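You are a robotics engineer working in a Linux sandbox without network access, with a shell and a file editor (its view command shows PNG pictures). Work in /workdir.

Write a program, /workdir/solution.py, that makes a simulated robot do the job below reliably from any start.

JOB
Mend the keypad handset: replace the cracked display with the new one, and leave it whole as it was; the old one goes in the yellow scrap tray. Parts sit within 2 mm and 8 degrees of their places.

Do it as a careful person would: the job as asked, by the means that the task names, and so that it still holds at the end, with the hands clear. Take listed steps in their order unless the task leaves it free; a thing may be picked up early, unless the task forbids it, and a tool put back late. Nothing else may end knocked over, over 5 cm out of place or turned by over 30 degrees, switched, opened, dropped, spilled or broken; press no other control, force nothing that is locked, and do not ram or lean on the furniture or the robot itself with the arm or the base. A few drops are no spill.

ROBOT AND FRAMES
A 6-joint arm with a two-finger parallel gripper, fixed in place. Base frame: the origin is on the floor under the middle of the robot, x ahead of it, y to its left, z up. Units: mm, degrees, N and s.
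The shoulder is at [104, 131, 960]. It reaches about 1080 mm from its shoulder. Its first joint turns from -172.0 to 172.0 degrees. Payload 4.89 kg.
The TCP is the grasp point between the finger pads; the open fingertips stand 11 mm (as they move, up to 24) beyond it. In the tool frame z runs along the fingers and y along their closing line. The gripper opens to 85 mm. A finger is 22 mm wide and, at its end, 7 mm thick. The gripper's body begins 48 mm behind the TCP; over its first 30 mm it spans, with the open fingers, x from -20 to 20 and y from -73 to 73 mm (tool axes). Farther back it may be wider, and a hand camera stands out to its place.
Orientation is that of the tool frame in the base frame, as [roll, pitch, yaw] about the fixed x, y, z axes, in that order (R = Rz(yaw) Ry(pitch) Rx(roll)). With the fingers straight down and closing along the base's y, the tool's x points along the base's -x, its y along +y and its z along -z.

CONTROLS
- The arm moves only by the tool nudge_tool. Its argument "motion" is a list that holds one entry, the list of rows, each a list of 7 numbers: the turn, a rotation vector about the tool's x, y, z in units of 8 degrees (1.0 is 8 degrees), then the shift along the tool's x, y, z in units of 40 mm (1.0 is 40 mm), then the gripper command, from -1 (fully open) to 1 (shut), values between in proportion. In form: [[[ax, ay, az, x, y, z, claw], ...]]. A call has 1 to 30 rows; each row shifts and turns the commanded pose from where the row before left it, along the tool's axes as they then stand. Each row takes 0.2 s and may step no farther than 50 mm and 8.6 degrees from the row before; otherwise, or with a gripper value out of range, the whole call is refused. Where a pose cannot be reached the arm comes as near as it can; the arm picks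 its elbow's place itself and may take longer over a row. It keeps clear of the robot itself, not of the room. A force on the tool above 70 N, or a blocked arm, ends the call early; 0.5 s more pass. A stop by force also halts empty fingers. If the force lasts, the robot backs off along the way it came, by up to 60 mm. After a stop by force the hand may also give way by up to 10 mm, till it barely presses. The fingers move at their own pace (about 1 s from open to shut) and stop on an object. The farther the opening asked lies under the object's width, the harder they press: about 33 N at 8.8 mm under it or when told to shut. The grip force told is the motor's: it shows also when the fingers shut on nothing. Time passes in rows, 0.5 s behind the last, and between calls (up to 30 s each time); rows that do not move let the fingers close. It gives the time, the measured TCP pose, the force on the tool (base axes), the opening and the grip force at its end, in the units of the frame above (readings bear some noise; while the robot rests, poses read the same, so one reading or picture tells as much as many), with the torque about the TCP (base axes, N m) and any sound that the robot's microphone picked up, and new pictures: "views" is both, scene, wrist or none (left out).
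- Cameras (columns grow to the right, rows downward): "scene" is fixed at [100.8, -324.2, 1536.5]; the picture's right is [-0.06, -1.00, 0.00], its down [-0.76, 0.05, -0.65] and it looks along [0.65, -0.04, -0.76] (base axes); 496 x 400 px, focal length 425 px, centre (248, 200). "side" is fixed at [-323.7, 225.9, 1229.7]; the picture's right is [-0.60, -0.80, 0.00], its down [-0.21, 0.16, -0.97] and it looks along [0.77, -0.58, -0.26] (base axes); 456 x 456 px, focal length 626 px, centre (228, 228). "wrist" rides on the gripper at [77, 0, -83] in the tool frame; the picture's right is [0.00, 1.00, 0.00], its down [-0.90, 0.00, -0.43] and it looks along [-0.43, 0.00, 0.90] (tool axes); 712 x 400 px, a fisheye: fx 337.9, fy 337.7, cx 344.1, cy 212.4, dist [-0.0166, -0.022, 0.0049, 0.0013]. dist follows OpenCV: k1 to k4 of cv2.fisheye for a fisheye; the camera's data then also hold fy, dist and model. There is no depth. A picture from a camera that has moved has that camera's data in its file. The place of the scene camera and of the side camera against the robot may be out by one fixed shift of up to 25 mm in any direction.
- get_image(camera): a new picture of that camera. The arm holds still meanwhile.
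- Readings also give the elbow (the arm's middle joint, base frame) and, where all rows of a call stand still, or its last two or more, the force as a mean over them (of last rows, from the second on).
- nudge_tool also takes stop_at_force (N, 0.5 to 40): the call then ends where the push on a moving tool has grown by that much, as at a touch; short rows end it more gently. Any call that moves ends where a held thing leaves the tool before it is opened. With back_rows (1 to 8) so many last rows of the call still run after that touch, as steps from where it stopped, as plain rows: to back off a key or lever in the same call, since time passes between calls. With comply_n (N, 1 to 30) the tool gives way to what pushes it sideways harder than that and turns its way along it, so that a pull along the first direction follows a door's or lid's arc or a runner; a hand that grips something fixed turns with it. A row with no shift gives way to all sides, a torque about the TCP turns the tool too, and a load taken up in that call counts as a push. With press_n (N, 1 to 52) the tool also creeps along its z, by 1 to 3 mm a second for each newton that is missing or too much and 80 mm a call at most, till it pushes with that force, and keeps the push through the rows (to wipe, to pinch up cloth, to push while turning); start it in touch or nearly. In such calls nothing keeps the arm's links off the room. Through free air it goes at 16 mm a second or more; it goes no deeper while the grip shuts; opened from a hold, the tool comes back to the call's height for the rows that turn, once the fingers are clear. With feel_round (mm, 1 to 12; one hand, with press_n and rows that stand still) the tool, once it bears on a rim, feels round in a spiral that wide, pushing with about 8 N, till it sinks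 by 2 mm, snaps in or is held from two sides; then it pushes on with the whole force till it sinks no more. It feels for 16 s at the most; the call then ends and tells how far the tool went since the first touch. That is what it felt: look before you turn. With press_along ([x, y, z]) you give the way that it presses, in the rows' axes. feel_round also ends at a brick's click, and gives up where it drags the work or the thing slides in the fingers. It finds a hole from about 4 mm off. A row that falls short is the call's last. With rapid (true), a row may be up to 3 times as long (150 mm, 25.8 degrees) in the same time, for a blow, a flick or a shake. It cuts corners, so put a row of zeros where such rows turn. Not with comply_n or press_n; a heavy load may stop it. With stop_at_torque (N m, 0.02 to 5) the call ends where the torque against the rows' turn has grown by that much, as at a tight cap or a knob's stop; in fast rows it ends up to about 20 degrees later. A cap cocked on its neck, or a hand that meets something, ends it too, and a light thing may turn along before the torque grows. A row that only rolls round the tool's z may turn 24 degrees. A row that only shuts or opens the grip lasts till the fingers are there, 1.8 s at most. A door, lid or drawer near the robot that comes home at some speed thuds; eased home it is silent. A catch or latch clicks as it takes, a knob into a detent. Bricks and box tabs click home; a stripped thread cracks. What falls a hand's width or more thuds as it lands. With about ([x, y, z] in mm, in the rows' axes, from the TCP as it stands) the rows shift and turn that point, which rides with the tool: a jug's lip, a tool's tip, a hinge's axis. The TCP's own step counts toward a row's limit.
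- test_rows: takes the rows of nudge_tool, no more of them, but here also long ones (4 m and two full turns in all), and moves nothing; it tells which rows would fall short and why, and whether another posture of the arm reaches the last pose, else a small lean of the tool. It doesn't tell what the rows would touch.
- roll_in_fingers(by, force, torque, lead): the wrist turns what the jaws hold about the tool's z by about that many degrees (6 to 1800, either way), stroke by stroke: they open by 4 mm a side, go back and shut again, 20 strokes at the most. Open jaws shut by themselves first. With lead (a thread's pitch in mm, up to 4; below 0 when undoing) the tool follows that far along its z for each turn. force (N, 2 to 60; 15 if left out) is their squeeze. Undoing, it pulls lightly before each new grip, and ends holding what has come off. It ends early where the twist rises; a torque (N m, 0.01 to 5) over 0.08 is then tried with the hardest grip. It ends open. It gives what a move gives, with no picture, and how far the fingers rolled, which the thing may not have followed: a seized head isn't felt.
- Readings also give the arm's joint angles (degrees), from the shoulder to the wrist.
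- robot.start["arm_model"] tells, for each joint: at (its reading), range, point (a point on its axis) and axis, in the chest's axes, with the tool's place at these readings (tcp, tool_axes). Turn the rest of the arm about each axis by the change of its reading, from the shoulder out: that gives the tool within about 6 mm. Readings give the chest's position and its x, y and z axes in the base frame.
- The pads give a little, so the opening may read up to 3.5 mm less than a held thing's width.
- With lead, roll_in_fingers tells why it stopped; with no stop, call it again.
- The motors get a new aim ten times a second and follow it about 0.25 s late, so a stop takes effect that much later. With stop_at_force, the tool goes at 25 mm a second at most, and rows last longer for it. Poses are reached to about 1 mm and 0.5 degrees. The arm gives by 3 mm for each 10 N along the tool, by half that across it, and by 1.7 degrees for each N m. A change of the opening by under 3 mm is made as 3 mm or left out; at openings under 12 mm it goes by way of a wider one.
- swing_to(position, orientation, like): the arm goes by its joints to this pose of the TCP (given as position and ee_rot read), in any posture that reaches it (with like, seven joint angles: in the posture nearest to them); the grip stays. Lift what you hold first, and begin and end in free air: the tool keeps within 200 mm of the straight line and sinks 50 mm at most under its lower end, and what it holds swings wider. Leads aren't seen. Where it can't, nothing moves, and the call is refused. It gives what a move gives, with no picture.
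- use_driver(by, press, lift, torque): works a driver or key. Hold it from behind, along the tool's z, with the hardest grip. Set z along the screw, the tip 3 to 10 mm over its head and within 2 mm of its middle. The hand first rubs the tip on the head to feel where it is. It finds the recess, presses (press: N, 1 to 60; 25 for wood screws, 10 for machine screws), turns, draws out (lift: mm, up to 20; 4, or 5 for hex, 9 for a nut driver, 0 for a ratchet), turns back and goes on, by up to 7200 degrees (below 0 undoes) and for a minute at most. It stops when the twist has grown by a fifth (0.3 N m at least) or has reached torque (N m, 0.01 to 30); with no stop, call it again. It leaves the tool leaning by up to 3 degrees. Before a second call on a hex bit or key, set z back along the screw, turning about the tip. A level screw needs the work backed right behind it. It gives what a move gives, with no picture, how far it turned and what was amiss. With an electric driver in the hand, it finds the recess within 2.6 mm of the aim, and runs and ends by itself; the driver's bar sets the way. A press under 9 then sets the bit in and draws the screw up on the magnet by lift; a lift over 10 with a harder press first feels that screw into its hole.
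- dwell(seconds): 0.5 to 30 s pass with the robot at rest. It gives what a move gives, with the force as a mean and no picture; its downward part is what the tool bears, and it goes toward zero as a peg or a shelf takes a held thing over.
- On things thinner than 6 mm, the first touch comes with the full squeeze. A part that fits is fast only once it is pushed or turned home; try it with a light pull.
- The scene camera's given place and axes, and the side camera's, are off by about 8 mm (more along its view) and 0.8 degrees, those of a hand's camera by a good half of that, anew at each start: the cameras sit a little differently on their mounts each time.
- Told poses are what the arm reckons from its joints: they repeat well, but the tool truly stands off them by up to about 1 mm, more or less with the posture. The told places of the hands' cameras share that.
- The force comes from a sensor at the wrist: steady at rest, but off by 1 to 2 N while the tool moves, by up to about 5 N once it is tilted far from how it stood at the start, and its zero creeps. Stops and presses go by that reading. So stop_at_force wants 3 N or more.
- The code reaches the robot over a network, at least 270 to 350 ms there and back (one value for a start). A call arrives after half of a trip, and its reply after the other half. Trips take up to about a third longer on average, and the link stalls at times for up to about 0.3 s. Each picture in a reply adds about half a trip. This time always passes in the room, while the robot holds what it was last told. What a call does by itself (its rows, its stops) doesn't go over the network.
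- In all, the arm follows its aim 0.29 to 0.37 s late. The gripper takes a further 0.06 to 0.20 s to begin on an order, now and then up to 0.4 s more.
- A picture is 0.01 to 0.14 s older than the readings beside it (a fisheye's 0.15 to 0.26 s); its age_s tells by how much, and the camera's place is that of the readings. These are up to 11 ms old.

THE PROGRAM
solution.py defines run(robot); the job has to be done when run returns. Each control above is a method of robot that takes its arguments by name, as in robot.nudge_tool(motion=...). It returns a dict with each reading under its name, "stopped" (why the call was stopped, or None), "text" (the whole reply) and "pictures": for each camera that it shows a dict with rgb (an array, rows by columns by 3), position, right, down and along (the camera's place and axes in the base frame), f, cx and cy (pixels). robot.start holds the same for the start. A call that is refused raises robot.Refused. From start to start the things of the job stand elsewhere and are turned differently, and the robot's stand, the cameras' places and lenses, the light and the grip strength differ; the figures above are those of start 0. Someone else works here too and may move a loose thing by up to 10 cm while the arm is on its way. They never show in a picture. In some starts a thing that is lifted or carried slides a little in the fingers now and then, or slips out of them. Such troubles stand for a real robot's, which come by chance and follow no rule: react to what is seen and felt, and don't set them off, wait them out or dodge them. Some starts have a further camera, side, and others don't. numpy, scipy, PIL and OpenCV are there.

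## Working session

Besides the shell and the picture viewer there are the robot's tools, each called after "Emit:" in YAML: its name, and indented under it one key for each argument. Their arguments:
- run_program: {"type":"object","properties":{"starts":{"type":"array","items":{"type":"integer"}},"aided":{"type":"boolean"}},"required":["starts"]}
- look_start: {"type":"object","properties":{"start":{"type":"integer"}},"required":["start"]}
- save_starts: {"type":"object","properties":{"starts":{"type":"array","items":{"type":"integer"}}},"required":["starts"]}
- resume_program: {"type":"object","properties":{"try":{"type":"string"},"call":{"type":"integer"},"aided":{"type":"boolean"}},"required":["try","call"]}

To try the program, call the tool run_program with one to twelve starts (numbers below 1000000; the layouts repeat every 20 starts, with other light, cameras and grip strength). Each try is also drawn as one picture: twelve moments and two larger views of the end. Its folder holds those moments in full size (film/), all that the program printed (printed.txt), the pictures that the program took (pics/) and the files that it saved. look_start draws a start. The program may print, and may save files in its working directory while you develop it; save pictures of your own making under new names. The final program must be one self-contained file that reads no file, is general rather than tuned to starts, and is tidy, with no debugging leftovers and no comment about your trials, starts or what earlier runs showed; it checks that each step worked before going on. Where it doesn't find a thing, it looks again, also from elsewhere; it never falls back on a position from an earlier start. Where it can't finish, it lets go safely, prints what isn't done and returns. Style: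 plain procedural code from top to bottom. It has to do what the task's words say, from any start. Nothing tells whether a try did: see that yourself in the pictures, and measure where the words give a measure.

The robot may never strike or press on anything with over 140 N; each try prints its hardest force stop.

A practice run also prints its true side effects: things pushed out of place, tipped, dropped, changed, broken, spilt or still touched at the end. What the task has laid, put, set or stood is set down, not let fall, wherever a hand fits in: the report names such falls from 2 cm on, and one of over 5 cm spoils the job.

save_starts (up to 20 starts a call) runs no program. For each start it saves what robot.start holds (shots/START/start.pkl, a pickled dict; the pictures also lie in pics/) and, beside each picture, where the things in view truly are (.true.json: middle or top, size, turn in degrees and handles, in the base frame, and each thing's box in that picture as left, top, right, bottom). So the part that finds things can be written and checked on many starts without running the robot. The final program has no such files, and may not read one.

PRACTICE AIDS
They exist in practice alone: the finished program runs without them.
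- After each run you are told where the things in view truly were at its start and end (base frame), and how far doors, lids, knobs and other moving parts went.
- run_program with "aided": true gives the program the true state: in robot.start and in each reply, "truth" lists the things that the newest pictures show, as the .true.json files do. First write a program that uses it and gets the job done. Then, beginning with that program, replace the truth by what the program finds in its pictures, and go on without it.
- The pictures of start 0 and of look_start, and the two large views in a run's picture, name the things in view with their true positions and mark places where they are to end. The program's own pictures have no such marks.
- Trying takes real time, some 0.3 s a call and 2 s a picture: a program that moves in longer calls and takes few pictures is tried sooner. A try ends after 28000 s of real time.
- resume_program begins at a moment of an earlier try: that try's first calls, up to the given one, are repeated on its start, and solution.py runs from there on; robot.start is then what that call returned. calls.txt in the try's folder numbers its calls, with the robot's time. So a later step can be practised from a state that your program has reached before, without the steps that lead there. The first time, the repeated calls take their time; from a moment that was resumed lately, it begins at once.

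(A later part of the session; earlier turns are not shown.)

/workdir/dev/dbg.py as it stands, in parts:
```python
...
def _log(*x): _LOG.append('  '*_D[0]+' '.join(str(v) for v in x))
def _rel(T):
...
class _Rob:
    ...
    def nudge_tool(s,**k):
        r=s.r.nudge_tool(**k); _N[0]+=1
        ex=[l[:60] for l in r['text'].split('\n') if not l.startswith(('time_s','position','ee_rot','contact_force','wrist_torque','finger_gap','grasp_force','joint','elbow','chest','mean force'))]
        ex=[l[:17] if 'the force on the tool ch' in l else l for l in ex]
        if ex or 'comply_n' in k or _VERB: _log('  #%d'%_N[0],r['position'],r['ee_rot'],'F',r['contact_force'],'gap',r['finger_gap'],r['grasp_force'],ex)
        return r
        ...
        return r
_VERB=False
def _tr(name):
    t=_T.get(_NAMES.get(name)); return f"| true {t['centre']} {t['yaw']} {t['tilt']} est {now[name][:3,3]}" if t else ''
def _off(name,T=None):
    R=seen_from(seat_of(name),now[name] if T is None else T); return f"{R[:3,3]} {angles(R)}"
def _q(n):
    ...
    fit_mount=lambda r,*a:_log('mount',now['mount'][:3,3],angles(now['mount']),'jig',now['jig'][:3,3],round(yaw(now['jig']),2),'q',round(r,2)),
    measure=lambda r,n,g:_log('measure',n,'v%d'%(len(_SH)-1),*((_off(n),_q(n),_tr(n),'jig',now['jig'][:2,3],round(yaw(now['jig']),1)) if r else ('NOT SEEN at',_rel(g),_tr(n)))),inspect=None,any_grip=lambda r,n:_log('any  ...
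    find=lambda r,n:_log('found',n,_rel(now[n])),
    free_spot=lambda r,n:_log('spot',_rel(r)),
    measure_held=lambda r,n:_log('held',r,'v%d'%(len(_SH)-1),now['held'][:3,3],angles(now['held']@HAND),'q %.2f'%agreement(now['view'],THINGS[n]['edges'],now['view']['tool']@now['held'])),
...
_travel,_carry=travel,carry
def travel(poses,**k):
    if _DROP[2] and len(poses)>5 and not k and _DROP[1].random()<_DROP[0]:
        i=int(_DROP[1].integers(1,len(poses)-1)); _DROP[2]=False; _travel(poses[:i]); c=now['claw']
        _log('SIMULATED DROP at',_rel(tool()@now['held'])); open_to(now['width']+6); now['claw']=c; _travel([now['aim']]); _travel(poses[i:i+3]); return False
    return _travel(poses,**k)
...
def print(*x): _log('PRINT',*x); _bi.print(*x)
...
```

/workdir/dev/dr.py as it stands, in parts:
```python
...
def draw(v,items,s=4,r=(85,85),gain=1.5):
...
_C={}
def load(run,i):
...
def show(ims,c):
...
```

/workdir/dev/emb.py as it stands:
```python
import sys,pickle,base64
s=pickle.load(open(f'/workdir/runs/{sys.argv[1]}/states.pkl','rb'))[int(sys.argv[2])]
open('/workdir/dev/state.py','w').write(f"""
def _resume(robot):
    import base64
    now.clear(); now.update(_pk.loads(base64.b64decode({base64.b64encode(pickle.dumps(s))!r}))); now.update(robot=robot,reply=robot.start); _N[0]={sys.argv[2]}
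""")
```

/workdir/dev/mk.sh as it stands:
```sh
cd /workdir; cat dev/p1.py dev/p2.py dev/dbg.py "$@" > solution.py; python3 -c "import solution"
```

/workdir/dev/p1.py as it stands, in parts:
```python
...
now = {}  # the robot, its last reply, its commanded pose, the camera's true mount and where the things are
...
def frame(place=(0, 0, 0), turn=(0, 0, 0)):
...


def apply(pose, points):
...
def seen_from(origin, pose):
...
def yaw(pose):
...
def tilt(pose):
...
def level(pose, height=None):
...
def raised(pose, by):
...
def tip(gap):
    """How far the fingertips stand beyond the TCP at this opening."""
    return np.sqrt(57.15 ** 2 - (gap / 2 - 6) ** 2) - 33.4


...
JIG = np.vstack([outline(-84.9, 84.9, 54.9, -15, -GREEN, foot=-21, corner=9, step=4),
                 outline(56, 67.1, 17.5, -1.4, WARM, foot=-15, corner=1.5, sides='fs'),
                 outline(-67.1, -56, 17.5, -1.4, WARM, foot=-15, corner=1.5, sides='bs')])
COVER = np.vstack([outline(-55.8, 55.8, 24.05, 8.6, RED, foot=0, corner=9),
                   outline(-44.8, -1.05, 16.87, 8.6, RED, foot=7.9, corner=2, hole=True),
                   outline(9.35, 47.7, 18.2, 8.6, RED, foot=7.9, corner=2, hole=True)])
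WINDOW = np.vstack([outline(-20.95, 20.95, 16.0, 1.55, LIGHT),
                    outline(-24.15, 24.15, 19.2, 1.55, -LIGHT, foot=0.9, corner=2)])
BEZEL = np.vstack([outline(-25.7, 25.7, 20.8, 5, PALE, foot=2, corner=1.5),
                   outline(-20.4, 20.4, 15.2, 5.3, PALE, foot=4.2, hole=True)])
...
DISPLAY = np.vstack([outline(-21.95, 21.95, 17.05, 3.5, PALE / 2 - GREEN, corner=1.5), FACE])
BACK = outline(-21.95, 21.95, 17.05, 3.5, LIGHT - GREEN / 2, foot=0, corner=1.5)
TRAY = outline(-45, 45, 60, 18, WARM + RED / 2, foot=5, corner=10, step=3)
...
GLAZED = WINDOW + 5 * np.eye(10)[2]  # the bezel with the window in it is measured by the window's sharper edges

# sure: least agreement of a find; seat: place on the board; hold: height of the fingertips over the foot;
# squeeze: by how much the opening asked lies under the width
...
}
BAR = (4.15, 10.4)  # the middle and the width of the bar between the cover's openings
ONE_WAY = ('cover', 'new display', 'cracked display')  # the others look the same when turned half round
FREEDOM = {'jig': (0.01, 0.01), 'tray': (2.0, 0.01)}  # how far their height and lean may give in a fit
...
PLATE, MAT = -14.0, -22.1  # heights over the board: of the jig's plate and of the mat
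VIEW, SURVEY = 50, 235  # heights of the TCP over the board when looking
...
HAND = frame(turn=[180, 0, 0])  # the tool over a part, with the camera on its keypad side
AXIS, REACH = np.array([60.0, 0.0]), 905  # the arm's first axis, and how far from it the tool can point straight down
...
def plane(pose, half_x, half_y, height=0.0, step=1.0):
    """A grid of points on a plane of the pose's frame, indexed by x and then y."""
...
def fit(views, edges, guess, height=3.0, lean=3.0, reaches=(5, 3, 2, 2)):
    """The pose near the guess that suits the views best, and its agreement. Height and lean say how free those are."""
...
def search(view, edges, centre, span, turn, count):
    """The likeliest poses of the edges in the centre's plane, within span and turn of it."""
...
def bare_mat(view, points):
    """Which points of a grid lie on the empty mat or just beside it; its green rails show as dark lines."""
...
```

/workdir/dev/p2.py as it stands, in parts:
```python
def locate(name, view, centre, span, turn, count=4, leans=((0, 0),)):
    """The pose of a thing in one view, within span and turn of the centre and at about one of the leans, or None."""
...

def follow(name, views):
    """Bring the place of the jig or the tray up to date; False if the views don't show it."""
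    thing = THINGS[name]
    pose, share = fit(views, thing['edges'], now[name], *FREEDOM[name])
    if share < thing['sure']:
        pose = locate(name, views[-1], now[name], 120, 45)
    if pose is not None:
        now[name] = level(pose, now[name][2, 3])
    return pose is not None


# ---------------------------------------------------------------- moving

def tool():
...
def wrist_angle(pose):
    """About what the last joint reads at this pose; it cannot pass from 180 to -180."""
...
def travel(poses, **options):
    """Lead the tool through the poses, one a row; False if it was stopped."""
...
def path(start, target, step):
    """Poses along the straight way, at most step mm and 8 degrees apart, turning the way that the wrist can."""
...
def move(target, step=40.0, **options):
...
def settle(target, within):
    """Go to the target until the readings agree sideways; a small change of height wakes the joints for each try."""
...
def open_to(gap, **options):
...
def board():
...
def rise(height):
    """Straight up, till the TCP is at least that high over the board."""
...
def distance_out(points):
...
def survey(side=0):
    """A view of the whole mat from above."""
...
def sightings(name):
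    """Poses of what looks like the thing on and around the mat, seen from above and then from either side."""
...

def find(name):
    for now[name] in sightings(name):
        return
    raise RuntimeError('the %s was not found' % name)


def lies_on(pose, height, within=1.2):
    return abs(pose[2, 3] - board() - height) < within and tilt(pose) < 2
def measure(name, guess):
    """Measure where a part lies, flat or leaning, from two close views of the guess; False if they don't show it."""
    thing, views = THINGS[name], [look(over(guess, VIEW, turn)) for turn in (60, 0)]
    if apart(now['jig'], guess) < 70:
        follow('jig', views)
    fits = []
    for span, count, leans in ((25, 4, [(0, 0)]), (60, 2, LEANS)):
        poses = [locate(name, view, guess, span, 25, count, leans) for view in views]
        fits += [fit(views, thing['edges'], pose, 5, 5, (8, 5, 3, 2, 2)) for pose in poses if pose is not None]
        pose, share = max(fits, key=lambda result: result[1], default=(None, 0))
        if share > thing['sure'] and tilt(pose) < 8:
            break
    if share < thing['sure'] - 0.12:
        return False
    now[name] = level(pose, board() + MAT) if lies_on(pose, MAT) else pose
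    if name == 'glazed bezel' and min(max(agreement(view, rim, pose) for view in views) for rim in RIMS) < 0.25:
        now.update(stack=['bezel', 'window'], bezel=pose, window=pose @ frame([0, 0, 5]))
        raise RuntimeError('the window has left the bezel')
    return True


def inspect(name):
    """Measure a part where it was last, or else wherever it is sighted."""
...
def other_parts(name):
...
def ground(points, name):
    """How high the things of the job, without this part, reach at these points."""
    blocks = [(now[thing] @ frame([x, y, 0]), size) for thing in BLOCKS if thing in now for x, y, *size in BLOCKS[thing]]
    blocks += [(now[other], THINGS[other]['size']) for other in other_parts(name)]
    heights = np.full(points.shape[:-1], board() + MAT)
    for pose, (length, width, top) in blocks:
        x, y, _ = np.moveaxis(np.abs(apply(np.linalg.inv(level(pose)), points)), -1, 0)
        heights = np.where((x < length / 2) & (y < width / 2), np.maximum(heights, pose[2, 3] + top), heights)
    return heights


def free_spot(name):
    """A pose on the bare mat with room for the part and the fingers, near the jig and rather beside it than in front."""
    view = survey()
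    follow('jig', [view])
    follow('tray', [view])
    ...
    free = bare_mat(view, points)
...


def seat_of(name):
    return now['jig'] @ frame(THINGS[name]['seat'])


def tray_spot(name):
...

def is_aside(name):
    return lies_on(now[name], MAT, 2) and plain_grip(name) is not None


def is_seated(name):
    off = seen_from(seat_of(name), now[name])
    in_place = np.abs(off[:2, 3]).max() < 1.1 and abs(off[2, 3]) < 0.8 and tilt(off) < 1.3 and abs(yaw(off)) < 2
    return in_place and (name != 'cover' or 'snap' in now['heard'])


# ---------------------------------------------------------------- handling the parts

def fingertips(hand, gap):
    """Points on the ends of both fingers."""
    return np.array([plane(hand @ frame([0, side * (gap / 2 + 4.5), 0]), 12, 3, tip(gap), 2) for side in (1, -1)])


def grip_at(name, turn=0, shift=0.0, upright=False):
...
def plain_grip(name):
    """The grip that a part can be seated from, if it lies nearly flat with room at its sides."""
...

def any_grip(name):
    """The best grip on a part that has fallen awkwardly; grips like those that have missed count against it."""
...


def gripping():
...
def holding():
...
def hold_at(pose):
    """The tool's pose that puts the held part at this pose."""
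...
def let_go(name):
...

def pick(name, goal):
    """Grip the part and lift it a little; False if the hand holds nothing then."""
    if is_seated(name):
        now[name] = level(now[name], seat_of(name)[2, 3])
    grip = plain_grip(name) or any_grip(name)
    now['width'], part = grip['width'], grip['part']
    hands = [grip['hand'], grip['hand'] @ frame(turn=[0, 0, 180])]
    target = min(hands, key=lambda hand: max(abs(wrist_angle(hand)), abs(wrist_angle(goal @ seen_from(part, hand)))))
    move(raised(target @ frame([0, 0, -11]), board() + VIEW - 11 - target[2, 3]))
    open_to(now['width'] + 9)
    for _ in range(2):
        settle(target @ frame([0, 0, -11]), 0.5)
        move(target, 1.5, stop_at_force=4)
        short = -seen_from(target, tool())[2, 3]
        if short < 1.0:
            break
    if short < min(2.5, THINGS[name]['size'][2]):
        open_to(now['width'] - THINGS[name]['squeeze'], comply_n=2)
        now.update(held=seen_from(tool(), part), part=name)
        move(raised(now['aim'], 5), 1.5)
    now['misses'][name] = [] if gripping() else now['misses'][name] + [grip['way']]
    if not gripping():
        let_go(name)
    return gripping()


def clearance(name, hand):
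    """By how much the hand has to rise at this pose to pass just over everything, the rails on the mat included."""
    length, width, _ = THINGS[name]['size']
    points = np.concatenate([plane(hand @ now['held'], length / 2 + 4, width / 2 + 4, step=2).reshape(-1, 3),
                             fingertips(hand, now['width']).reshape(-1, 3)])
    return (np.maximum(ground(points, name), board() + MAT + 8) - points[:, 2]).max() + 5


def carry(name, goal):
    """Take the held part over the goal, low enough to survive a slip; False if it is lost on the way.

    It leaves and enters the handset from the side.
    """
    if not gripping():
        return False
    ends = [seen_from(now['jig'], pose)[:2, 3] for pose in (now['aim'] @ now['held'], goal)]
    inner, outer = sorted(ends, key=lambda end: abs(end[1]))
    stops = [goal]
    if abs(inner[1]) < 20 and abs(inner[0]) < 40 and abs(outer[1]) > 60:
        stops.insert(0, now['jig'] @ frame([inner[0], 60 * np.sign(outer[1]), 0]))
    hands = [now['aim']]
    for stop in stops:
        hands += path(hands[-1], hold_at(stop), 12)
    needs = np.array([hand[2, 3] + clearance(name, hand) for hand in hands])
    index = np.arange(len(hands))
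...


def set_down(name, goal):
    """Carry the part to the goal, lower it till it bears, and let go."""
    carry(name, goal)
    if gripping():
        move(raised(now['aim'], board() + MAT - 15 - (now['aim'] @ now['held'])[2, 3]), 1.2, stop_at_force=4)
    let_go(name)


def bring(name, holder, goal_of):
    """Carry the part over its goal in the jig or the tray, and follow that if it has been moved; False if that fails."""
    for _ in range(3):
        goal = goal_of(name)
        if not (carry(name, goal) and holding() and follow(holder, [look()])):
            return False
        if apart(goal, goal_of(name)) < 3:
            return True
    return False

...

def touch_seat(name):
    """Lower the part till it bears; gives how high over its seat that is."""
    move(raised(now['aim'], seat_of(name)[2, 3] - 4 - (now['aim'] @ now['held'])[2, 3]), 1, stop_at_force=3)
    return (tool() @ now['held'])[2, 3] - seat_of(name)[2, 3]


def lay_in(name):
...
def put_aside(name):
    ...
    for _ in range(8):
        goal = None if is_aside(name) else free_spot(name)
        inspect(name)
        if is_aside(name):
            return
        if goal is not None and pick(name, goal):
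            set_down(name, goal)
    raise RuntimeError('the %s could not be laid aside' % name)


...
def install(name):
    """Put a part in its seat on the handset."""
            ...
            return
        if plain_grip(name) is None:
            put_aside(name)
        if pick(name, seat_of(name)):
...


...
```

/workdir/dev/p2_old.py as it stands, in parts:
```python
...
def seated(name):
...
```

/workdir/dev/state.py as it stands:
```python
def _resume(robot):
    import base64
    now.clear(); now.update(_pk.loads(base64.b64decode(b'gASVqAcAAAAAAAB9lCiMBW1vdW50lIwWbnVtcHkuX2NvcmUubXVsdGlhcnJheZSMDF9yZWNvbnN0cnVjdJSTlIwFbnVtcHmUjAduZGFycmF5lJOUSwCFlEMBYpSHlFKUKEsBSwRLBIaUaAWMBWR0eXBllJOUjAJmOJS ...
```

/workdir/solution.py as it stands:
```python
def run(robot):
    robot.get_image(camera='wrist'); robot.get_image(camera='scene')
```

```bash
cd /workdir; cp dev/p1.py dev/p1_b.py; cp dev/p2.py dev/p2_b.py; python3 - <<'EOF'
import re
p1=open('dev/p1.py').read(); p2=open('dev/p2.py').read()
def sub(s,a,b):
    assert s.count(a)==1,(s.count(a),a); return s.replace(a,b)
def func(s,name,new):
    m=re.search(r'^def %s\(.*?(?=^\n\n|\Z)'%name,s,re.S|re.M); assert m,name
    return s[:m.start()]+new.strip('\n')+'\n'+s[m.end():]
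p1=sub(p1,p1[p1.index("# sure: least agreement"):p1.index("BAR = ")],'''# sure: least agreement of a find; seat: how far along the board; hold: height of the fingertips over the foot;
# squeeze: by how much the opening asked lies under the width
THINGS = {
    'jig': dict(edges=JIG, sure=0.6),
    'tray': dict(edges=TRAY, sure=0.7),
    'cover': dict(edges=COVER, sure=0.68, size=(112, 48, 8.6), seat=0, hold=1.5, squeeze=9),
    'glazed bezel': dict(edges=GLAZED, sure=0.68, size=(51.2, 41.4, 6.6), seat=-23, hold=1.0, squeeze=7.5),
    'bezel': dict(edges=BEZEL, sure=0.68, size=(51.2, 41.4, 6), seat=-23, hold=1.0, squeeze=7.5),
    'window': dict(edges=WINDOW, sure=0.68, size=(48.4, 38.4, 1.6), hold=-0.7, squeeze=3.5),
    'new display': dict(edges=DISPLAY, sure=0.7, size=(44, 34, 3.5), seat=-23, hold=-0.2, squeeze=4.5),
    'cracked display': dict(edges=DISPLAY, sure=0.7, size=(44, 34, 3.5), seat=-23, hold=-0.2, squeeze=4.5),
    'upturned display': dict(edges=BACK, sure=0.7, size=(44, 34, 3.5), seat=-23, hold=-0.2, squeeze=4.5),
}
''')
p1=sub(p1,"BAR = (4.15","SLANT = 25  # upright fingertips ride up on the thin window, so the hand takes it aslant, by their corners\nBAR = (4.15")

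p2=func(p2,'follow','''
def follow(name, views):
    """Bring the place of the tray, or of the jig and all on its mat, up to date; False if the views don't show it."""
    thing = THINGS[name]
    pose, share = fit(views, thing['edges'], now[name], *FREEDOM[name])
    if share < thing['sure']:
        pose = locate(name, views[-1], now[name], 120, 45)
    if pose is None:
        return False
    change = level(pose, now[name][2, 3]) @ np.linalg.inv(now[name])
    now.update({other: change @ now[other] for other in (THINGS if name == 'jig' else [name]) if other in now})
    return True
''')
p2=func(p2,'find','''
def find(name):
    pose = next(sightings(name), None)
    if pose is None:
        raise RuntimeError('the %s was not found' % name)
    now[name] = pose
''')
p2=sub(p2,'''        now.update(stack=['bezel', 'window'], bezel=pose, window=pose @ frame([0, 0, 5]))
''','''        now.update(stack=['bezel', 'window'], bezel=pose, window=pose @ frame([0, 0, 5]))
        inspect('bezel')
''')
p2=sub(p2,"    blocks += [(now[other], THINGS[other]['size']) for other in other_parts(name)]\n",
"    blocks += [(now[other], np.add(THINGS[other]['size'], (2, 2, 0))) for other in other_parts(name)]\n")
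p2=func(p2,'free_spot','''
def map_mat():
    view = survey()
    follow('jig', [view])
    follow('tray', [view])
    now['bare'] = bare_mat(view, plane(now['jig'], 280, 280, MAT))


def free_spot(name, avoid=()):
    """A pose on the bare mat with room for the part and the fingers, near the jig but clear of the poses to avoid."""
    points, free = plane(now['jig'], 280, 280, MAT), now['bare'].copy()
    for other in other_parts(name):
        x, y, _ = np.moveaxis(np.abs(apply(np.linalg.inv(now[other]), points)), -1, 0)
        free &= (x > 14) | (y > THINGS[other]['size'][1] / 2 + 14)
    for pose in avoid:
        free &= np.linalg.norm((points - pose[:3, 3])[..., :2], axis=-1) > 48
    length, width = THINGS[name]['size'][0] / 2, THINGS[name]['size'][1] / 2
    for margin in (7, 4, 2):
        x, y = np.abs(np.mgrid[-70:71, -70:71]) - margin
        room = (x <= length) & (y <= width) | (x <= 11) & (y <= width + 15) | (y <= 11) & (x <= min(length, 26) + 12)
        spots = []
        for turn, shape in ((0, room), (90, room.T)):
            fits = cv2.erode(free, shape.astype(np.uint8), borderValue=0).astype(bool) & (distance_out(points) < REACH)
            ways = np.linalg.norm(apply(np.linalg.inv(now['jig']), points[fits]) * (2, 1, 0), axis=1) + turn
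            spots += [(way, turn, *place) for way, place in zip(ways, points[fits])]
        if spots:
            _, turn, *place = min(spots)
            ways = [frame(place, [0, 0, yaw(now['jig']) + way]) for way in (turn, -turn)]
            return min(ways, key=lambda way: abs(wrist_angle(way @ HAND)))
    raise RuntimeError('the mat has no room for the ' + name)
''')
p2=func(p2,'seat_of','''
def seat_of(name):
    return level(now['bezel'], board() + 5) if name == 'window' else now['jig'] @ frame([THINGS[name]['seat'], 0, 0])
''')
p2=func(p2,'is_aside','''
def is_aside(name):
    return lies_on(now[name], MAT, 2) and lies_handy(name)
''')
p2=func(p2,'is_seated','''
def is_seated(name):
    off = seen_from(seat_of(name), now[name])
    height, lean = (1.1, 1.8) if name == 'window' else (0.8, 1.3)
    in_place = np.abs(off[:2, 3]).max() < 1.1 and abs(off[2, 3]) < height and tilt(off) < lean and abs(yaw(off)) < 2
    return in_place and (name != 'cover' or 'snap' in now['heard'])
''')
p2=func(p2,'fingertips','''
def fingertips(hand, gap):
    """Points on the ends of both fingers."""
    return np.array([plane(hand @ frame([0, side * (gap / 2 + 4), 0]), 11, 3.5, tip(gap)) for side in (1, -1)])
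''')
p2=func(p2,'grip_at','''
def grip_at(name, way, turn=0, shift=0.0, rough=False):
    """A grip across the part or (turned by 90) along it, shifted from its middle, with the camera on one way's side.

    It tells by how much the surroundings keep the fingers too high, the tool's pose, the width gripped, and the pose
    that a flat part would have in that grip. Along the cover, the fingers take the bar between its openings. A rough
    grip stands as upright as it can and reaches deeper.
    """
    thing, pose = THINGS[name], now[name] if tilt(now[name]) > 3 else level(now[name])
    length, width = thing['size'][:2] if turn == 0 else thing['size'][1::-1]
    middle, width = BAR if name == 'cover' and turn else (0, width)
    place = frame([middle, 0, 0], [0, 0, turn]) @ frame([shift * length, 0, 0], [0, 0, way])
    pose = pose @ place
    pitch = np.arctan2(pose[2, 0], pose[2, 2]) if rough and name != 'window' else 0
    pose = pose @ frame(turn=[0, np.degrees(pitch), 0])
    slant = frame(turn=[0, -SLANT, 0]) @ frame([11, 0, 0]) if name == 'window' else np.eye(4)
    hand = pose @ frame([0, 0, thing['hold'] - 2 * rough]) @ slant @ frame([0, 0, tip(width)]) @ HAND
    tips = np.concatenate([fingertips(hand, width), fingertips(hand, width + 9)])
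    lift = max(0.0, (ground(tips, name) - tips[..., 2]).max() - 0.9)
    part = raised(pose @ np.linalg.inv(place), -(0.5 + abs(shift)) * length * abs(np.sin(pitch)))
    return dict(blocked=max(0.0, lift - 2 * rough), hand=raised(hand, lift), width=width, part=part, turn=turn, shift=shift)
''')
p2=func(p2,'plain_grip','''
def lies_handy(name):
    """Whether a part lies nearly flat with room at its sides, so that it can be gripped well enough to be seated."""
    blocked = max(grip_at(name, way)['blocked'] for way in (0, 180))
    return tilt(now[name]) < 10 and blocked < 0.6 and len(now['misses'][name]) < 2


def strain(hand):
    """How hard a pose is for the arm: by the turn of its wrist, and much more so if it is out of reach."""
    beyond = distance_out(apply(hand, np.array([0, 0, -230]))) - REACH
    return (wrist_angle(hand) / 180) ** 2 + max(0.0, beyond) / 10
''')
p2=func(p2,'any_grip','''
def best_grip(name, goal):
    """The plain grip, or else the best one on a part that lies awkwardly; those like grips that missed count less."""
    if lies_handy(name):
        grips = [grip_at(name, way) for way in (0, 180)]
    else:
        grips = [grip_at(name, way, turn, shift / 10, rough=True) for way in (0, 180) for turn in (0, 90)
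                 for shift in ([0] if name == 'cover' and turn else range(-3, 4))]
    costs = []
    for grip in grips:
        missed = sum(1.5 - abs(grip['shift'] - was['shift']) for was in now['misses'][name] if was['turn'] == grip['turn'])
        arm = max(strain(grip['hand']), strain(goal @ seen_from(grip['part'], grip['hand'])))
        costs.append(grip['blocked'] + tilt(grip['hand']) / 15 + 2 * abs(grip['shift']) + grip['turn'] / 300 + missed + arm / 2)
    return grips[np.argmin(costs)]
''')
p2=func(p2,'pick','''
def pick(name, goal):
    """Grip the part and lift it a little; False if the hand doesn't hold it then."""
    if is_seated(name):
        now[name] = level(now[name], seat_of(name)[2, 3])
    grip = best_grip(name, goal)
    now['width'], target = grip['width'], grip['hand']
    before = target @ frame([0, 0, -11])
    move(raised(before, board() + VIEW - before[2, 3]))
    open_to(now['width'] + 9)
    for _ in range(2):
        settle(before, 0.5)
        move(target, 1.5, stop_at_force=4)
        short = -seen_from(target, tool())[2, 3]
        if short < 1.0:
            break
    if short < min(2.5, THINGS[name]['size'][2]):
        open_to(now['width'] - THINGS[name]['squeeze'], comply_n=2)
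        now.update(held=seen_from(tool(), grip['part']), part=name)
    if holding():
        move(raised(now['aim'], 5), 1.5)
    now['misses'][name] = [] if holding() else now['misses'][name] + [grip]
    if not holding():
        let_go(name)
    return holding()
''')
p2=func(p2,'clearance','''
def clearance(name, hand):
    """By how much the hand has to rise at this pose to graze over everything, the rails on the mat included."""
    length, width, _ = THINGS[name]['size']
    points = np.concatenate([plane(hand @ now['held'], length / 2 + 4, width / 2 + 4, step=2).reshape(-1, 3),
                             fingertips(hand, now['width'] + 4).reshape(-1, 3)])
    return (np.maximum(ground(points, name), board() + MAT + 8) - points[:, 2]).max()


def low_way(name, goal, margin):
    """Poses that take the held part over the goal, low enough to survive a slip and by the handset's side."""
    ends = [seen_from(now['jig'], pose)[:2, 3] for pose in (now['aim'] @ now['held'], goal)]
    inner, outer = sorted(ends, key=lambda end: abs(end[1]))
    stops = [goal]
    if abs(inner[1]) < 20 and abs(inner[0]) < 40 and abs(outer[1]) > 60:
        stops.insert(0, now['jig'] @ frame([inner[0], 60 * np.sign(outer[1]), 0]))
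    hands = [now['aim']]
    for stop in stops:
        hands += path(hands[-1], hold_at(stop), 12)
    needs = np.array([hand[2, 3] + clearance(name, hand) + margin for hand in hands])
    index = np.arange(len(hands))
    heights = [(needs - 6 * np.maximum(abs(index - i) - 1, 0)).max() for i in index]
    return [raised(hand, height - hand[2, 3]) for hand, height in zip(hands, heights)]
''')
p2=func(p2,'carry','''
def carry(name, goal):
    """Take the held part over the goal, higher if it meets something; False if it is lost or doesn't get there."""
    for margin in (5, 13, 21):
        if gripping():
            hands = low_way(name, goal, margin)
            if move(hands[0], 4) and travel(hands[1:], stop_at_force=5):
                return gripping()
    return False
''')
p2=func(p2,'set_down','''
def set_down(name, goal):
    """Carry the part to the goal, lower it till it bears, and let go.

    If the bezel slips, the fingers may catch its window, which is then laid well away from where the bezel may be.
    """
    way = path(now['aim'], level(goal) @ HAND, 12)
    carry(name, goal)
    if name == 'glazed bezel' and gripping() and not holding():
        try:
            carry(name, free_spot('window', way))
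        except RuntimeError as trouble:
            print('Note: %s.' % trouble)
    if gripping():
        move(raised(now['aim'], board() + MAT - 15 - (now['aim'] @ now['held'])[2, 3]), 1.2, stop_at_force=4)
    let_go(name)
''')
p2=func(p2,'touch_seat','''
def touch_seat(name):
    """Lower the part till it or a fingertip bears; gives how high over the seat that is."""
    move(raised(now['aim'], seat_of(name)[2, 3] - 4 - (now['aim'] @ now['held'])[2, 3]), 1, stop_at_force=3)
    return min((tool() @ now['held'])[2, 3], fingertips(tool(), now['width'])[..., 2].min()) - seat_of(name)[2, 3]
''')
p2=sub(p2,'''        goal = None if is_aside(name) else free_spot(name)
        inspect(name)
        if is_aside(name):
            return
        if goal is not None and pick(name, goal):
            set_down(name, goal)
''','''        mapped = not is_aside(name)
        if mapped:
            map_mat()
        inspect(name)
        if is_aside(name):
            return
        if mapped and pick(name, free_spot(name)):
            set_down(name, free_spot(name))
''')
p2=sub(p2,"        if plain_grip(name) is None:\n","        if not lies_handy(name):\n")
open('dev/p1.py','w').write(p1); open('dev/p2.py','w').write(p2)
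d=open('dev/dbg.py').read()
d=sub(d,"any_grip=lambda r,n:_log('any grip: blocked %.1f'%r['blocked'],r['way'],_rel(r['hand']@HAND))","best_grip=lambda r,n,g:(_log('grip: blocked %.1f'%r['blocked'],r['turn'],r['shift'],_rel(r['hand']@HAND),'wrist %.0f'%wrist_angle(r['hand'])) if n=='window' or not lies_handy(n) else None)")
d=sub(d,"free_spot=lambda r,n:","free_spot=lambda r,*a:")
d=sub(d,"len(poses)>5 and not k and","len(poses)>5 and k and")
d=sub(d,"_travel(poses[:i]);","_travel(poses[:i],**k);")
d=sub(d,"_travel(poses[i:i+3]); return False","_travel(poses[i:i+1]); return False")
d=sub(d,"r=s.r.nudge_tool(**k); _N[0]+=1\n","r=s.r.nudge_tool(**k); _N[0]+=1\n        if r['time_s']>_CAP[0]: raise KeyError('time cap')\n")
d=sub(d,"_VERB=False","_VERB=False; _CAP=[1400]")
d=sub(d,"now.update" if False else "def _off(name,T=None):\n    R=seen_from(seat_of(name),","def _off(name,T=None):\n    R=seen_from(now['jig']@frame([-23,0,5]) if name=='window' else seat_of(name),")
open('dev/dbg.py','w').write(d)
EOF
python3 dev/emb.py 020_start24 232; cat > dev/x5.py <<'EOF'

def _exp(robot):
    _resume(robot); map_mat()
    install('window')
    now.update({'stack': ['glazed bezel'], 'glazed bezel': seat_of('glazed bezel')})
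    install('cover'); rise(150)
EOF
sh dev/mk.sh dev/state.py dev/x5.py
```

```text
(no output)
```

Emit:
resume_program:
  try: "020_start24"
  call: 232
  aided: true

```text
start 24: the program ran to its end; ended at 570 s after 75 calls; force stops 0; side effects: none; picture: runs/025_start24/film.png
truly, at the start (base frame, mm): rubber keypad middle [635.0, -544.0, 769.0], turned 180.0 degrees; new display middle [525.0, -518.0, 752.0], turned -177.0 degrees; white display bezel middle [635.0, -596.0, 768.0], turned 180.0 degrees; clear display window middle [635.0, -596.0, 771.0], turned 180.0 degrees; red front cover middle [635.0, -573.0, 769.0], turned 180.0 degrees; cracked display middle [635.0, -596.0, 767.0], turned 180.0 degrees; scrap top [790.0, -498.0, 747.0], turned 180.0 degrees; red phone middle [-10.0, -751.0, 807.0], turned 180.0 degrees; blue phone middle [-88.0, -751.0, 807.0], turned -180.0 degrees
truly, at the end (base frame, mm): rubber keypad middle [635.0, -545.0, 769.0], turned -180.0 degrees; new display middle [635.0, -596.0, 767.0], turned 180.0 degrees; white display bezel middle [635.0, -596.0, 768.0], turned -180.0 degrees; clear display window middle [635.0, -596.0, 771.0], turned 180.0 degrees; red front cover middle [635.0, -573.0, 769.0], turned -180.0 degrees; cracked display middle [790.0, -498.0, 749.0], turned 180.0 degrees; scrap top [790.0, -498.0, 747.0], turned 180.0 degrees; clamped keypad handset middle [635.0, -573.0, 755.0], turned -180.0 degrees; green parts mat middle [635.0, -563.0, 745.0], turned -180.0 degrees; yellow scrap tray middle [790.0, -498.0, 752.0], turned 180.0 degrees; keypad handset leaflet middle [648.0, -845.0, 873.0], turned 174.0 degrees
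```

```bash
cd /workdir; cut -c1-200 runs/025_start24/log.txt | head -60
```

```text
> install window call 234 t 439.7
    measure window v2 [135.03 151.52 -27.1 ] [ 0.    0.   -0.55] q [0.91 0.89] | true [484.0, -460.0, 744.0] 179.0 0 est [ 483.59 -459.95  743.2 ] jig [ 634.76 -572.46] 89.8
  > pick window call 238 t 446.2
    grip: blocked 0.0 0 0.0 [112.62 151.51   1.97] [ -0.   -25.    -0.55] wrist 31
      #243 [483.3, -459.2, 767.9] [179.9, -24.9, 89.4] F [0.2, 1.8, 3.7] gap 38.2 7.5 []
  picked [-11.08   0.26  22.09]
  > line_up window call 244 t 459.9
    held True v3 [-11.3   -0.12  21.98] [  0.65 -25.69   0.13] q 0.84
    held True v4 [-11.1   -0.12  22.08] [  0.4  -25.25   0.06] q 0.88
  > lay_in window call 260 t 487.6
        #261 [634.3, -594.5, 795.3] [179.6, -25.3, 90.0] F [1.0, 0.8, 1.1] gap 38.2 6.7 ['stopped in row 6:']
    touch [0.52 0.48 0.3 ] [ 0.06 -0.05 -0.09]
    measure window v6 [ 0.31  0.56 -0.49] [-0.43  0.73  0.12] q [0.95 0.97] | true [635.0, -596.0, 771.0] 180.0 0 est [ 634.3  -595.62  769.81] jig [ 634.93 -572.93] 89.8
> install cover call 268 t 500.3
    measure cover v8 [  1.25 155.48 -22.1 ] [ 0.   0.  89.9] q [0.84 1.  ] | true [480.0, -572.0, 747.0] -90.0 0 est [ 479.46 -571.18  743.2 ] jig [ 634.93 -572.93] 89.8
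  > pick cover call 272 t 506.2
      #279 [479.1, -571.3, 765.1] [179.7, 0.0, 179.8] F [-0.3, 0.7, 0.2] gap 48.0 26.5 []
  picked [-0.36  0.01 21.9 ]
  > line_up cover call 280 t 522.1
    held True v9 [-0.42  0.18 21.9 ] [ 0.23 -0.29  0.06] q 0.92
    held True v10 [-0.45  0.02 21.85] [ 0.12 -0.39  0.07] q 0.97
  > lay_in cover call 296 t 547.9
        #297 [635.0, -572.4, 788.4] [179.8, -0.3, 90.0] F [0.5, 0.8, 1.3] gap 48.0 26.5 ['stopped in row 7:']
    touch [ 0.29 -0.22  1.25] [-0.08  0.09  0.08]
      #298 [635.0, -572.9, 787.0] [179.7, -0.2, 90.0] F [-4.4, 6.3, 23.7] gap 48.0 27.0 ['heard: snap']
    measure cover v12 [-0.04 -0.05  0.35] [-0.2  -0.09  0.12] q [0.88 0.97] | true [635.0, -573.0, 769.0] -180.0 0 est [ 635.24 -573.2   765.65] jig [ 635.19 -573.15] 89.8
END calls 307 pics 13 t 569.7 real 179 cpu 5
```

```bash
cd /workdir; cat > dev/sum.sh <<'EOF'
for d in runs/$1*; do echo "== $d"; grep -h "ERROR\|FAILED\|LOST\|NOT SEEN\|left the tool\|SIMUL\|grip:\|not followed\|held False\|PRINT\|END\|Error" $d/log.txt | sed 's/^ *//' | cut -c1-${2:-120} | head -${3:-25}; done
EOF
sh dev/mk.sh
```

```text
(no output)
```

Emit:
run_program:
  starts: [25,26,27,28,29,30]

```text
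start 25: the program ran to its end; ended at 548 s after 294 calls; force stops 0; side effects: none; picture: runs/026_start25/film.png
truly, at the start (base frame, mm): rubber keypad middle [635.0, -494.0, 769.0], turned 180.0 degrees; new display middle [525.0, -468.0, 752.0], turned -177.0 degrees; white display bezel middle [635.0, -546.0, 768.0], turned 180.0 degrees; clear display window middle [635.0, -546.0, 771.0], turned 180.0 degrees; red front cover middle [635.0, -523.0, 769.0], turned 180.0 degrees; cracked display middle [635.0, -546.0, 767.0], turned 180.0 degrees; scrap top [790.0, -448.0, 747.0], turned 180.0 degrees; red phone middle [-10.0, -701.0, 807.0], turned 180.0 degrees
truly, at the end (base frame, mm): rubber keypad middle [635.0, -495.0, 769.0], turned -180.0 degrees; new display middle [635.0, -546.0, 767.0], turned 180.0 degrees; white display bezel middle [636.0, -546.0, 768.0], turned -180.0 degrees; clear display window middle [636.0, -546.0, 771.0], turned -180.0 degrees; red front cover middle [635.0, -523.0, 769.0], turned 180.0 degrees; cracked display middle [789.0, -446.0, 749.0], turned -180.0 degrees; scrap top [790.0, -448.0, 747.0], turned 180.0 degrees; clamped keypad handset middle [635.0, -523.0, 755.0], turned -180.0 degrees; green parts mat middle [635.0, -513.0, 745.0], turned -180.0 degrees; yellow scrap tray middle [790.0, -448.0, 752.0], turned 180.0 degrees; keypad handset leaflet middle [634.0, -795.0, 873.0], turned -170.0 degrees
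Done: the new display is in, the cover has snapped on and the cracked display lies in the tray.

start 26: the program ran to its end; ended at 449 s after 226 calls; force stops 0; side effects: none; picture: runs/026_start26/film.png
truly, at the start (base frame, mm): rubber keypad middle [535.0, -494.0, 769.0], turned 180.0 degrees; new display middle [425.0, -468.0, 752.0], turned -177.0 degrees; white display bezel middle [535.0, -546.0, 768.0], turned 180.0 degrees; clear display window middle [535.0, -546.0, 771.0], turned 180.0 degrees; red front cover middle [535.0, -523.0, 769.0], turned 180.0 degrees; cracked display middle [535.0, -546.0, 767.0], turned 180.0 degrees; scrap top [690.0, -448.0, 747.0], turned 180.0 degrees
truly, at the end (base frame, mm): rubber keypad middle [535.0, -495.0, 769.0], turned 180.0 degrees; new display middle [535.0, -546.0, 767.0], turned 180.0 degrees; white display bezel middle [535.0, -546.0, 768.0], turned -180.0 degrees; clear display window middle [535.0, -546.0, 771.0], turned -180.0 degrees; red front cover middle [535.0, -523.0, 769.0], turned 180.0 degrees; cracked display middle [689.0, -447.0, 749.0], turned 180.0 degrees; scrap top [690.0, -448.0, 747.0], turned 180.0 degrees; clamped keypad handset middle [535.0, -523.0, 755.0], turned 180.0 degrees; green parts mat middle [535.0, -513.0, 745.0], turned -180.0 degrees; yellow scrap tray middle [690.0, -448.0, 752.0], turned 180.0 degrees; keypad handset leaflet middle [499.0, -795.0, 873.0], turned 171.0 degrees
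Done: the new display is in, the cover has snapped on and the cracked display lies in the tray.

start 27: the program ran to its end; ended at 430 s after 219 calls; force stops 0; side effects: none; picture: runs/026_start27/film.png
truly, at the start (base frame, mm): rubber keypad middle [585.0, -444.0, 769.0], turned 180.0 degrees; new display middle [475.0, -418.0, 752.0], turned -177.0 degrees; white display bezel middle [585.0, -496.0, 768.0], turned 180.0 degrees; clear display window middle [585.0, -496.0, 771.0], turned 180.0 degrees; red front cover middle [585.0, -473.0, 769.0], turned 180.0 degrees; cracked display middle [585.0, -496.0, 767.0], turned 180.0 degrees; scrap top [740.0, -398.0, 747.0], turned 180.0 degrees; green parts mat middle [585.0, -463.0, 745.0], turned 180.0 degrees; clamped keypad handset middle [585.0, -473.0, 755.0], turned 180.0 degrees; yellow scrap tray middle [740.0, -398.0, 752.0], turned 180.0 degrees
truly, at the end (base frame, mm): rubber keypad middle [585.0, -445.0, 769.0], turned -180.0 degrees; new display middle [585.0, -496.0, 767.0], turned -180.0 degrees; white display bezel middle [585.0, -496.0, 768.0], turned 180.0 degrees; clear display window middle [585.0, -496.0, 771.0], turned 180.0 degrees; red front cover middle [585.0, -473.0, 769.0], turned -180.0 degrees; cracked display middle [740.0, -398.0, 749.0], turned -180.0 degrees; scrap top [740.0, -398.0, 747.0], turned 180.0 degrees; clamped keypad handset middle [585.0, -473.0, 755.0], turned -180.0 degrees; green parts mat middle [585.0, -463.0, 745.0], turned -180.0 degrees; yellow scrap tray middle [740.0, -398.0, 752.0], turned 180.0 degrees; keypad handset leaflet middle [715.0, -775.0, 873.0], turned -169.0 degrees
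Done: the new display is in, the cover has snapped on and the cracked display lies in the tray.

start 28: the program ran to its end; ended at 352 s after 176 calls; force stops 0; side effects: none; picture: runs/026_start28/film.png
truly, at the start (base frame, mm): rubber keypad middle [585.0, -544.0, 769.0], turned 180.0 degrees; new display middle [475.0, -518.0, 752.0], turned -177.0 degrees; white display bezel middle [585.0, -596.0, 768.0], turned 180.0 degrees; clear display window middle [585.0, -596.0, 771.0], turned 180.0 degrees; red front cover middle [585.0, -573.0, 769.0], turned 180.0 degrees; cracked display middle [585.0, -596.0, 767.0], turned 180.0 degrees; scrap top [740.0, -498.0, 747.0], turned 180.0 degrees
truly, at the end (base frame, mm): rubber keypad middle [585.0, -545.0, 769.0], turned -180.0 degrees; new display middle [585.0, -596.0, 767.0], turned -180.0 degrees; white display bezel middle [585.0, -596.0, 768.0], turned 180.0 degrees; clear display window middle [586.0, -596.0, 771.0], turned 180.0 degrees; red front cover middle [585.0, -573.0, 769.0], turned 180.0 degrees; cracked display middle [740.0, -497.0, 749.0], turned -180.0 degrees; scrap top [740.0, -498.0, 747.0], turned 180.0 degrees; clamped keypad handset middle [585.0, -573.0, 755.0], turned -180.0 degrees; green parts mat middle [585.0, -563.0, 745.0], turned -180.0 degrees; yellow scrap tray middle [740.0, -498.0, 752.0], turned 180.0 degrees; keypad handset leaflet middle [565.0, -864.0, 873.0], turned -168.0 degrees
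Done: the new display is in, the cover has snapped on and the cracked display lies in the tray.

start 29: the program ran to its end; ended at 679 s after 365 calls; force stops 0; side effects: none; picture: runs/026_start29/film.png
truly, at the start (base frame, mm): rubber keypad middle [535.0, -444.0, 769.0], turned 180.0 degrees; new display middle [425.0, -418.0, 752.0], turned -177.0 degrees; white display bezel middle [535.0, -496.0, 768.0], turned 180.0 degrees; clear display window middle [535.0, -496.0, 771.0], turned 180.0 degrees; red front cover middle [535.0, -473.0, 769.0], turned 180.0 degrees; cracked display middle [535.0, -496.0, 767.0], turned 180.0 degrees; scrap top [690.0, -398.0, 747.0], turned 180.0 degrees; red phone middle [-110.0, -651.0, 807.0], turned 180.0 degrees
truly, at the end (base frame, mm): rubber keypad middle [535.0, -445.0, 769.0], turned -180.0 degrees; new display middle [535.0, -496.0, 767.0], turned -180.0 degrees; white display bezel middle [535.0, -496.0, 768.0], turned -180.0 degrees; clear display window middle [534.0, -496.0, 771.0], turned -180.0 degrees; red front cover middle [535.0, -473.0, 769.0], turned -180.0 degrees; cracked display middle [691.0, -398.0, 749.0], turned -179.0 degrees; scrap top [690.0, -398.0, 747.0], turned 180.0 degrees; clamped keypad handset middle [535.0, -473.0, 755.0], turned -180.0 degrees; green parts mat middle [535.0, -463.0, 745.0], turned -180.0 degrees; yellow scrap tray middle [690.0, -398.0, 752.0], turned 180.0 degrees; keypad handset leaflet middle [543.0, -769.0, 873.0], turned -169.0 degrees
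Done: the new display is in, the cover has snapped on and the cracked display lies in the tray.

start 30: the program ran to its end; ended at 466 s after 247 calls; force stops 0; side effects: none; picture: runs/026_start30/film.png
truly, at the start (base frame, mm): rubber keypad middle [585.0, -444.0, 769.0], turned 180.0 degrees; new display middle [475.0, -418.0, 752.0], turned -177.0 degrees; white display bezel middle [585.0, -496.0, 768.0], turned 180.0 degrees; clear display window middle [585.0, -496.0, 771.0], turned 180.0 degrees; red front cover middle [585.0, -473.0, 769.0], turned 180.0 degrees; cracked display middle [585.0, -496.0, 767.0], turned 180.0 degrees; scrap top [740.0, -398.0, 747.0], turned 180.0 degrees; clamped keypad handset middle [585.0, -473.0, 755.0], turned 180.0 degrees
truly, at the end (base frame, mm): rubber keypad middle [585.0, -445.0, 769.0], turned -180.0 degrees; new display middle [585.0, -497.0, 767.0], turned 180.0 degrees; white display bezel middle [585.0, -496.0, 768.0], turned -180.0 degrees; clear display window middle [585.0, -496.0, 771.0], turned -180.0 degrees; red front cover middle [585.0, -473.0, 769.0], turned 180.0 degrees; cracked display middle [739.0, -397.0, 749.0], turned -180.0 degrees; scrap top [740.0, -398.0, 747.0], turned 180.0 degrees; clamped keypad handset middle [585.0, -473.0, 755.0], turned -180.0 degrees; green parts mat middle [585.0, -463.0, 745.0], turned -180.0 degrees; yellow scrap tray middle [740.0, -398.0, 752.0], turned 180.0 degrees; keypad handset leaflet middle [670.0, -779.0, 873.0], turned -175.0 degrees
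Done: the new display is in, the cover has snapped on and the cracked display lies in the tray.
```

```bash
cd /workdir; sh dev/sum.sh 026
```

```text
== runs/026_start25
not followed jig
LINE-UP FAILED
not followed jig
LINE-UP FAILED
not followed jig
LINE-UP FAILED
not followed jig
LINE-UP FAILED
PRINT Done: the new display is in, the cover has snapped on and the cracked display lies in the tray.
END calls 294 pics 57 t 547.5 real 709 cpu 37
== runs/026_start26
CALIBRATION FAILED
CALIBRATION FAILED
PRINT Done: the new display is in, the cover has snapped on and the cracked display lies in the tray.
END calls 226 pics 53 t 449.0 real 567 cpu 30
== runs/026_start27
CALIBRATION FAILED
PRINT Done: the new display is in, the cover has snapped on and the cracked display lies in the tray.
END calls 219 pics 47 t 430.2 real 540 cpu 29
== runs/026_start28
PRINT Done: the new display is in, the cover has snapped on and the cracked display lies in the tray.
END calls 176 pics 41 t 351.8 real 452 cpu 26
== runs/026_start29
LINE-UP FAILED
measure bezel v38 NOT SEEN at [ -19.1  -179.37  -27.36] [-0.05  0.25  0.7 ] 
ERROR measure the window has left the bezel
ERROR inspect the window has left the bezel
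ERROR install the window has left the bezel
grip: blocked 0.0 0 0.0 [ -18.82 -179.5     1.97] [ -0.   -25.     0.81] wrist 40
PRINT Done: the new display is in, the cover has snapped on and the cracked display lies in the tray.
END calls 365 pics 76 t 678.7 real 890 cpu 54
== runs/026_start30
CALIBRATION FAILED
CALIBRATION FAILED
PRINT Done: the new display is in, the cover has snapped on and the cracked display lies in the tray.
END calls 247 pics 54 t 466.0 real 591 cpu 44
```

```bash
cd /workdir; for s in 26 27 30; do echo == $s; head -7 runs/026_start$s/log.txt | cut -c1-150; done; grep -n -B3 -A2 "not followed" runs/026_start25/log.txt | cut -c1-170 | head -30; grep -n "held\|touch" runs/026_start25/log.txt | cut -c1-120
```

```text
== 26
  mount [ -2.93 -16.01  34.38] [ 0.2  -0.09 -0.16] jig [ 534.79 -522.82  732.49] 90.03 q 0.83
    #14 [535.7, -522.9, 769.0] [180.0, -0.1, 90.0] F [-0.5, 0.3, 0.6] gap 62.4 0.2 ['stopped in row 7:']
    #15 [535.8, -522.9, 769.0] [-179.9, -0.1, 90.0] F [-0.2, -0.2, 0.7] gap 62.4 0.2 ['stopped in row 3:']
CALIBRATION FAILED
  mount [ -2.59 -13.11  26.93] [ 0.08 -0.13 -0.17] jig [ 534.87 -522.92  740.63] 90.02 q 0.84
    #31 [535.4, -523.5, 769.1] [-180.0, -0.1, 90.2] F [0.2, 0.2, 0.5] gap 62.4 0.1 ['stopped in row 6:']
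    #32 [535.5, -523.5, 769.0] [-180.0, -0.1, 90.2] F [-0.3, -0.4, 0.8] gap 62.4 0.5 ['stopped in row 3:']
== 27
  mount [-3.43 -5.67 12.9 ] [-0.51  0.51  0.29] jig [ 584.89 -473.26  742.47] 89.97 q 0.8
    #16 [584.9, -472.9, 769.1] [-180.0, 0.0, 90.1] F [-0.1, 0.0, 1.3] gap 62.4 0.0 ['stopped in row 3:']
CALIBRATION FAILED
  mount [-3.45  2.28 -3.74] [-0.51  0.49  0.36] jig [ 584.73 -473.2   761.25] 89.91 q 0.89
    #33 [584.9, -474.0, 769.3] [-180.0, 0.1, 90.1] F [-0.2, -0.1, 1.1] gap 62.4 0.1 ['stopped in row 15']
  mount [-3.45  4.08 -7.49] [-0.51  0.49  0.36] jig [ 584.73 -473.2   765.41] 89.91 q 0.89
> find new display call 34 t 73.4
== 30
  mount [ -1.35 -17.58  32.43] [-0.3   0.08 -0.56] jig [ 584.57 -472.35  729.98] 90.03 q 0.8
    #14 [584.8, -472.6, 769.1] [179.9, -0.1, 89.7] F [0.3, 0.8, 0.9] gap 62.4 0.3 ['stopped in row 7:']
    #15 [584.8, -472.4, 769.1] [-180.0, -0.1, 90.1] F [0.2, 0.7, 0.8] gap 62.4 0.1 ['stopped in row 3:']
CALIBRATION FAILED
  mount [ -1.34 -22.53  41.16] [-0.47  0.12 -0.41] jig [ 584.74 -472.52  720.17] 89.91 q 0.8
    #31 [585.1, -473.2, 768.9] [180.0, 0.3, 89.6] F [0.1, 0.6, 0.9] gap 62.4 0.1 ['stopped in row 7:']
    #32 [585.1, -473.1, 768.9] [180.0, 0.3, 89.6] F [-0.2, 0.8, 1.3] gap 62.4 0.1 ['stopped in row 3:']
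67-  picked [ 0.26 -0.04 21.43]
68-  > line_up cover call 182 t 326.1
69-    held True v37 [ 0.49  0.35 25.91] [-0.08  0.34  0.08] q 0.92
70:    not followed jig
71-  LINE-UP FAILED
72-  > set_down cover call 187 t 335.3
--
77-  picked [-0.01  0.33 22.03]
78-  > line_up cover call 203 t 369.8
79-    held True v41 [ 0.61  0.2  25.46] [-0.16  0.27  0.05] q 0.91
80:    not followed jig
81-  LINE-UP FAILED
82-  > set_down cover call 208 t 379.3
--
87-  picked [-0.06 -0.34 21.93]
88-  > line_up cover call 224 t 414.3
89-    held True v45 [ 0.31  0.3  21.93] [-0.16 -0.46  0.04] q 0.89
90:    not followed jig
91-  LINE-UP FAILED
92-  > set_down cover call 229 t 424.2
--
97-  picked [-0.23 -0.12 22.03]
98-  > line_up cover call 246 t 460.1
99-    held True v49 [ 0.13  0.05 22.01] [ 0.21 -0.19  0.13] q 0.90
100:    not followed jig
101-  LINE-UP FAILED
102-  > set_down cover call 251 t 469.9
43:    held True v25 [-0.89  0.47 22.68] [-3.63 -0.39  0.19] q 0.70
44:    held True v26 [-0.81  0.38 22.68] [-3.49 -0.52  0.24] q 0.67
47:    touch [-0.21 -0.41  1.76] [-0.09 -0.37  0.24]
55:    held True v31 [ 0.08  0.27 22.51] [-0.34  0.14 -0.11] q 0.91
56:    held True v32 [-0.06  0.3  22.49] [-0.26 -0.05 -0.09] q 0.88
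59:    touch [ 0.07 -0.66  1.84] [ 0.04 -0.05  0.25]
61:    touch [-0.33 -0.66  0.04] [ 0.04 -0.05  0.25]
69:    held True v37 [ 0.49  0.35 25.91] [-0.08  0.34  0.08] q 0.92
79:    held True v41 [ 0.61  0.2  25.46] [-0.16  0.27  0.05] q 0.91
89:    held True v45 [ 0.31  0.3  21.93] [-0.16 -0.46  0.04] q 0.89
99:    held True v49 [ 0.13  0.05 22.01] [ 0.21 -0.19  0.13] q 0.90
109:    held True v53 [-0.34  0.27 22.47] [0.24 0.02 0.21] q 0.95
110:    held True v54 [-0.36  0.09 22.43] [ 0.15 -0.25  0.21] q 0.96
113:    touch [-0.66  0.12  1.2 ] [ 0.15  0.15 -0.06]
```

```bash
cd /workdir/dev; cat > t8.py <<'EOF'
from dr import *
import glob,re
for run in sorted(glob.glob('/workdir/runs/026*'))+sorted(glob.glob('/workdir/runs/020*')):
    run=run.split('/')[-1]; load(run,0); out=[]
    for i,sh in enumerate(_C[run] if '_C' in globals() else __import__('dr')._C[run]):
        if sh['now'].get('held') is not None:
            v=load(run,i); p,q=fit([v],JIG,now['jig'],0.01,0.01); out.append('%d%s %.2f'%(i,now['part'][0],q))
    print(run,' '.join(out))
ims=[]
for i in (37,38,54):
    v=load('026_start25',i); ims.append(draw(v,[(JIG,now['jig'])],2,(150,170),1.3))
show(ims,3)
EOF
python3 t8.py
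```

```text
026_start25 20c 0.66 25n 0.96 26n 0.93 31g 0.89 32g 0.90 37c 0.64 38c 0.59 41c 0.72 42c 0.58 45c 0.80 46c 0.59 49c 0.81 50c 0.58 53c 0.81 54c 0.60
026_start26 32c 0.69 37n 0.97 38n 0.98 43g 0.93 44g 0.95 49c 0.95 50c 0.62
026_start27 26c 0.82 31n 0.97 32n 0.97 37g 0.93 38g 0.95 43c 0.93 44c 0.77
026_start28 20c 0.70 25n 0.97 26n 0.97 31g 0.92 32g 0.92 37c 0.95 38c 0.72
026_start29 20c 0.70 25n 0.97 26n 0.98 29n 0.98 30n 0.97 60b 0.93 61b 0.94 66w 0.97 67w 0.98 72c 0.87 73c 0.62
026_start30 33c 0.66 38n 0.96 39n 0.95 44g 0.89 45g 0.94 50c 0.92 51c 0.71
020_start21 20c 0.72 25n 0.97 26n 0.97 31g 0.93 32g 0.94 37c 0.83 38c 0.60
020_start22 44c 0.76 49n 0.98 50n 0.96 55b 0.94 56b 0.95
020_start23 26c 0.73 31n 0.99 32n 0.99 37g 0.94 38g 0.95 43c 0.95 44c 0.74
020_start24 34c 0.67 39n 0.97 40n 0.96 45b 0.93 46b 0.96
```

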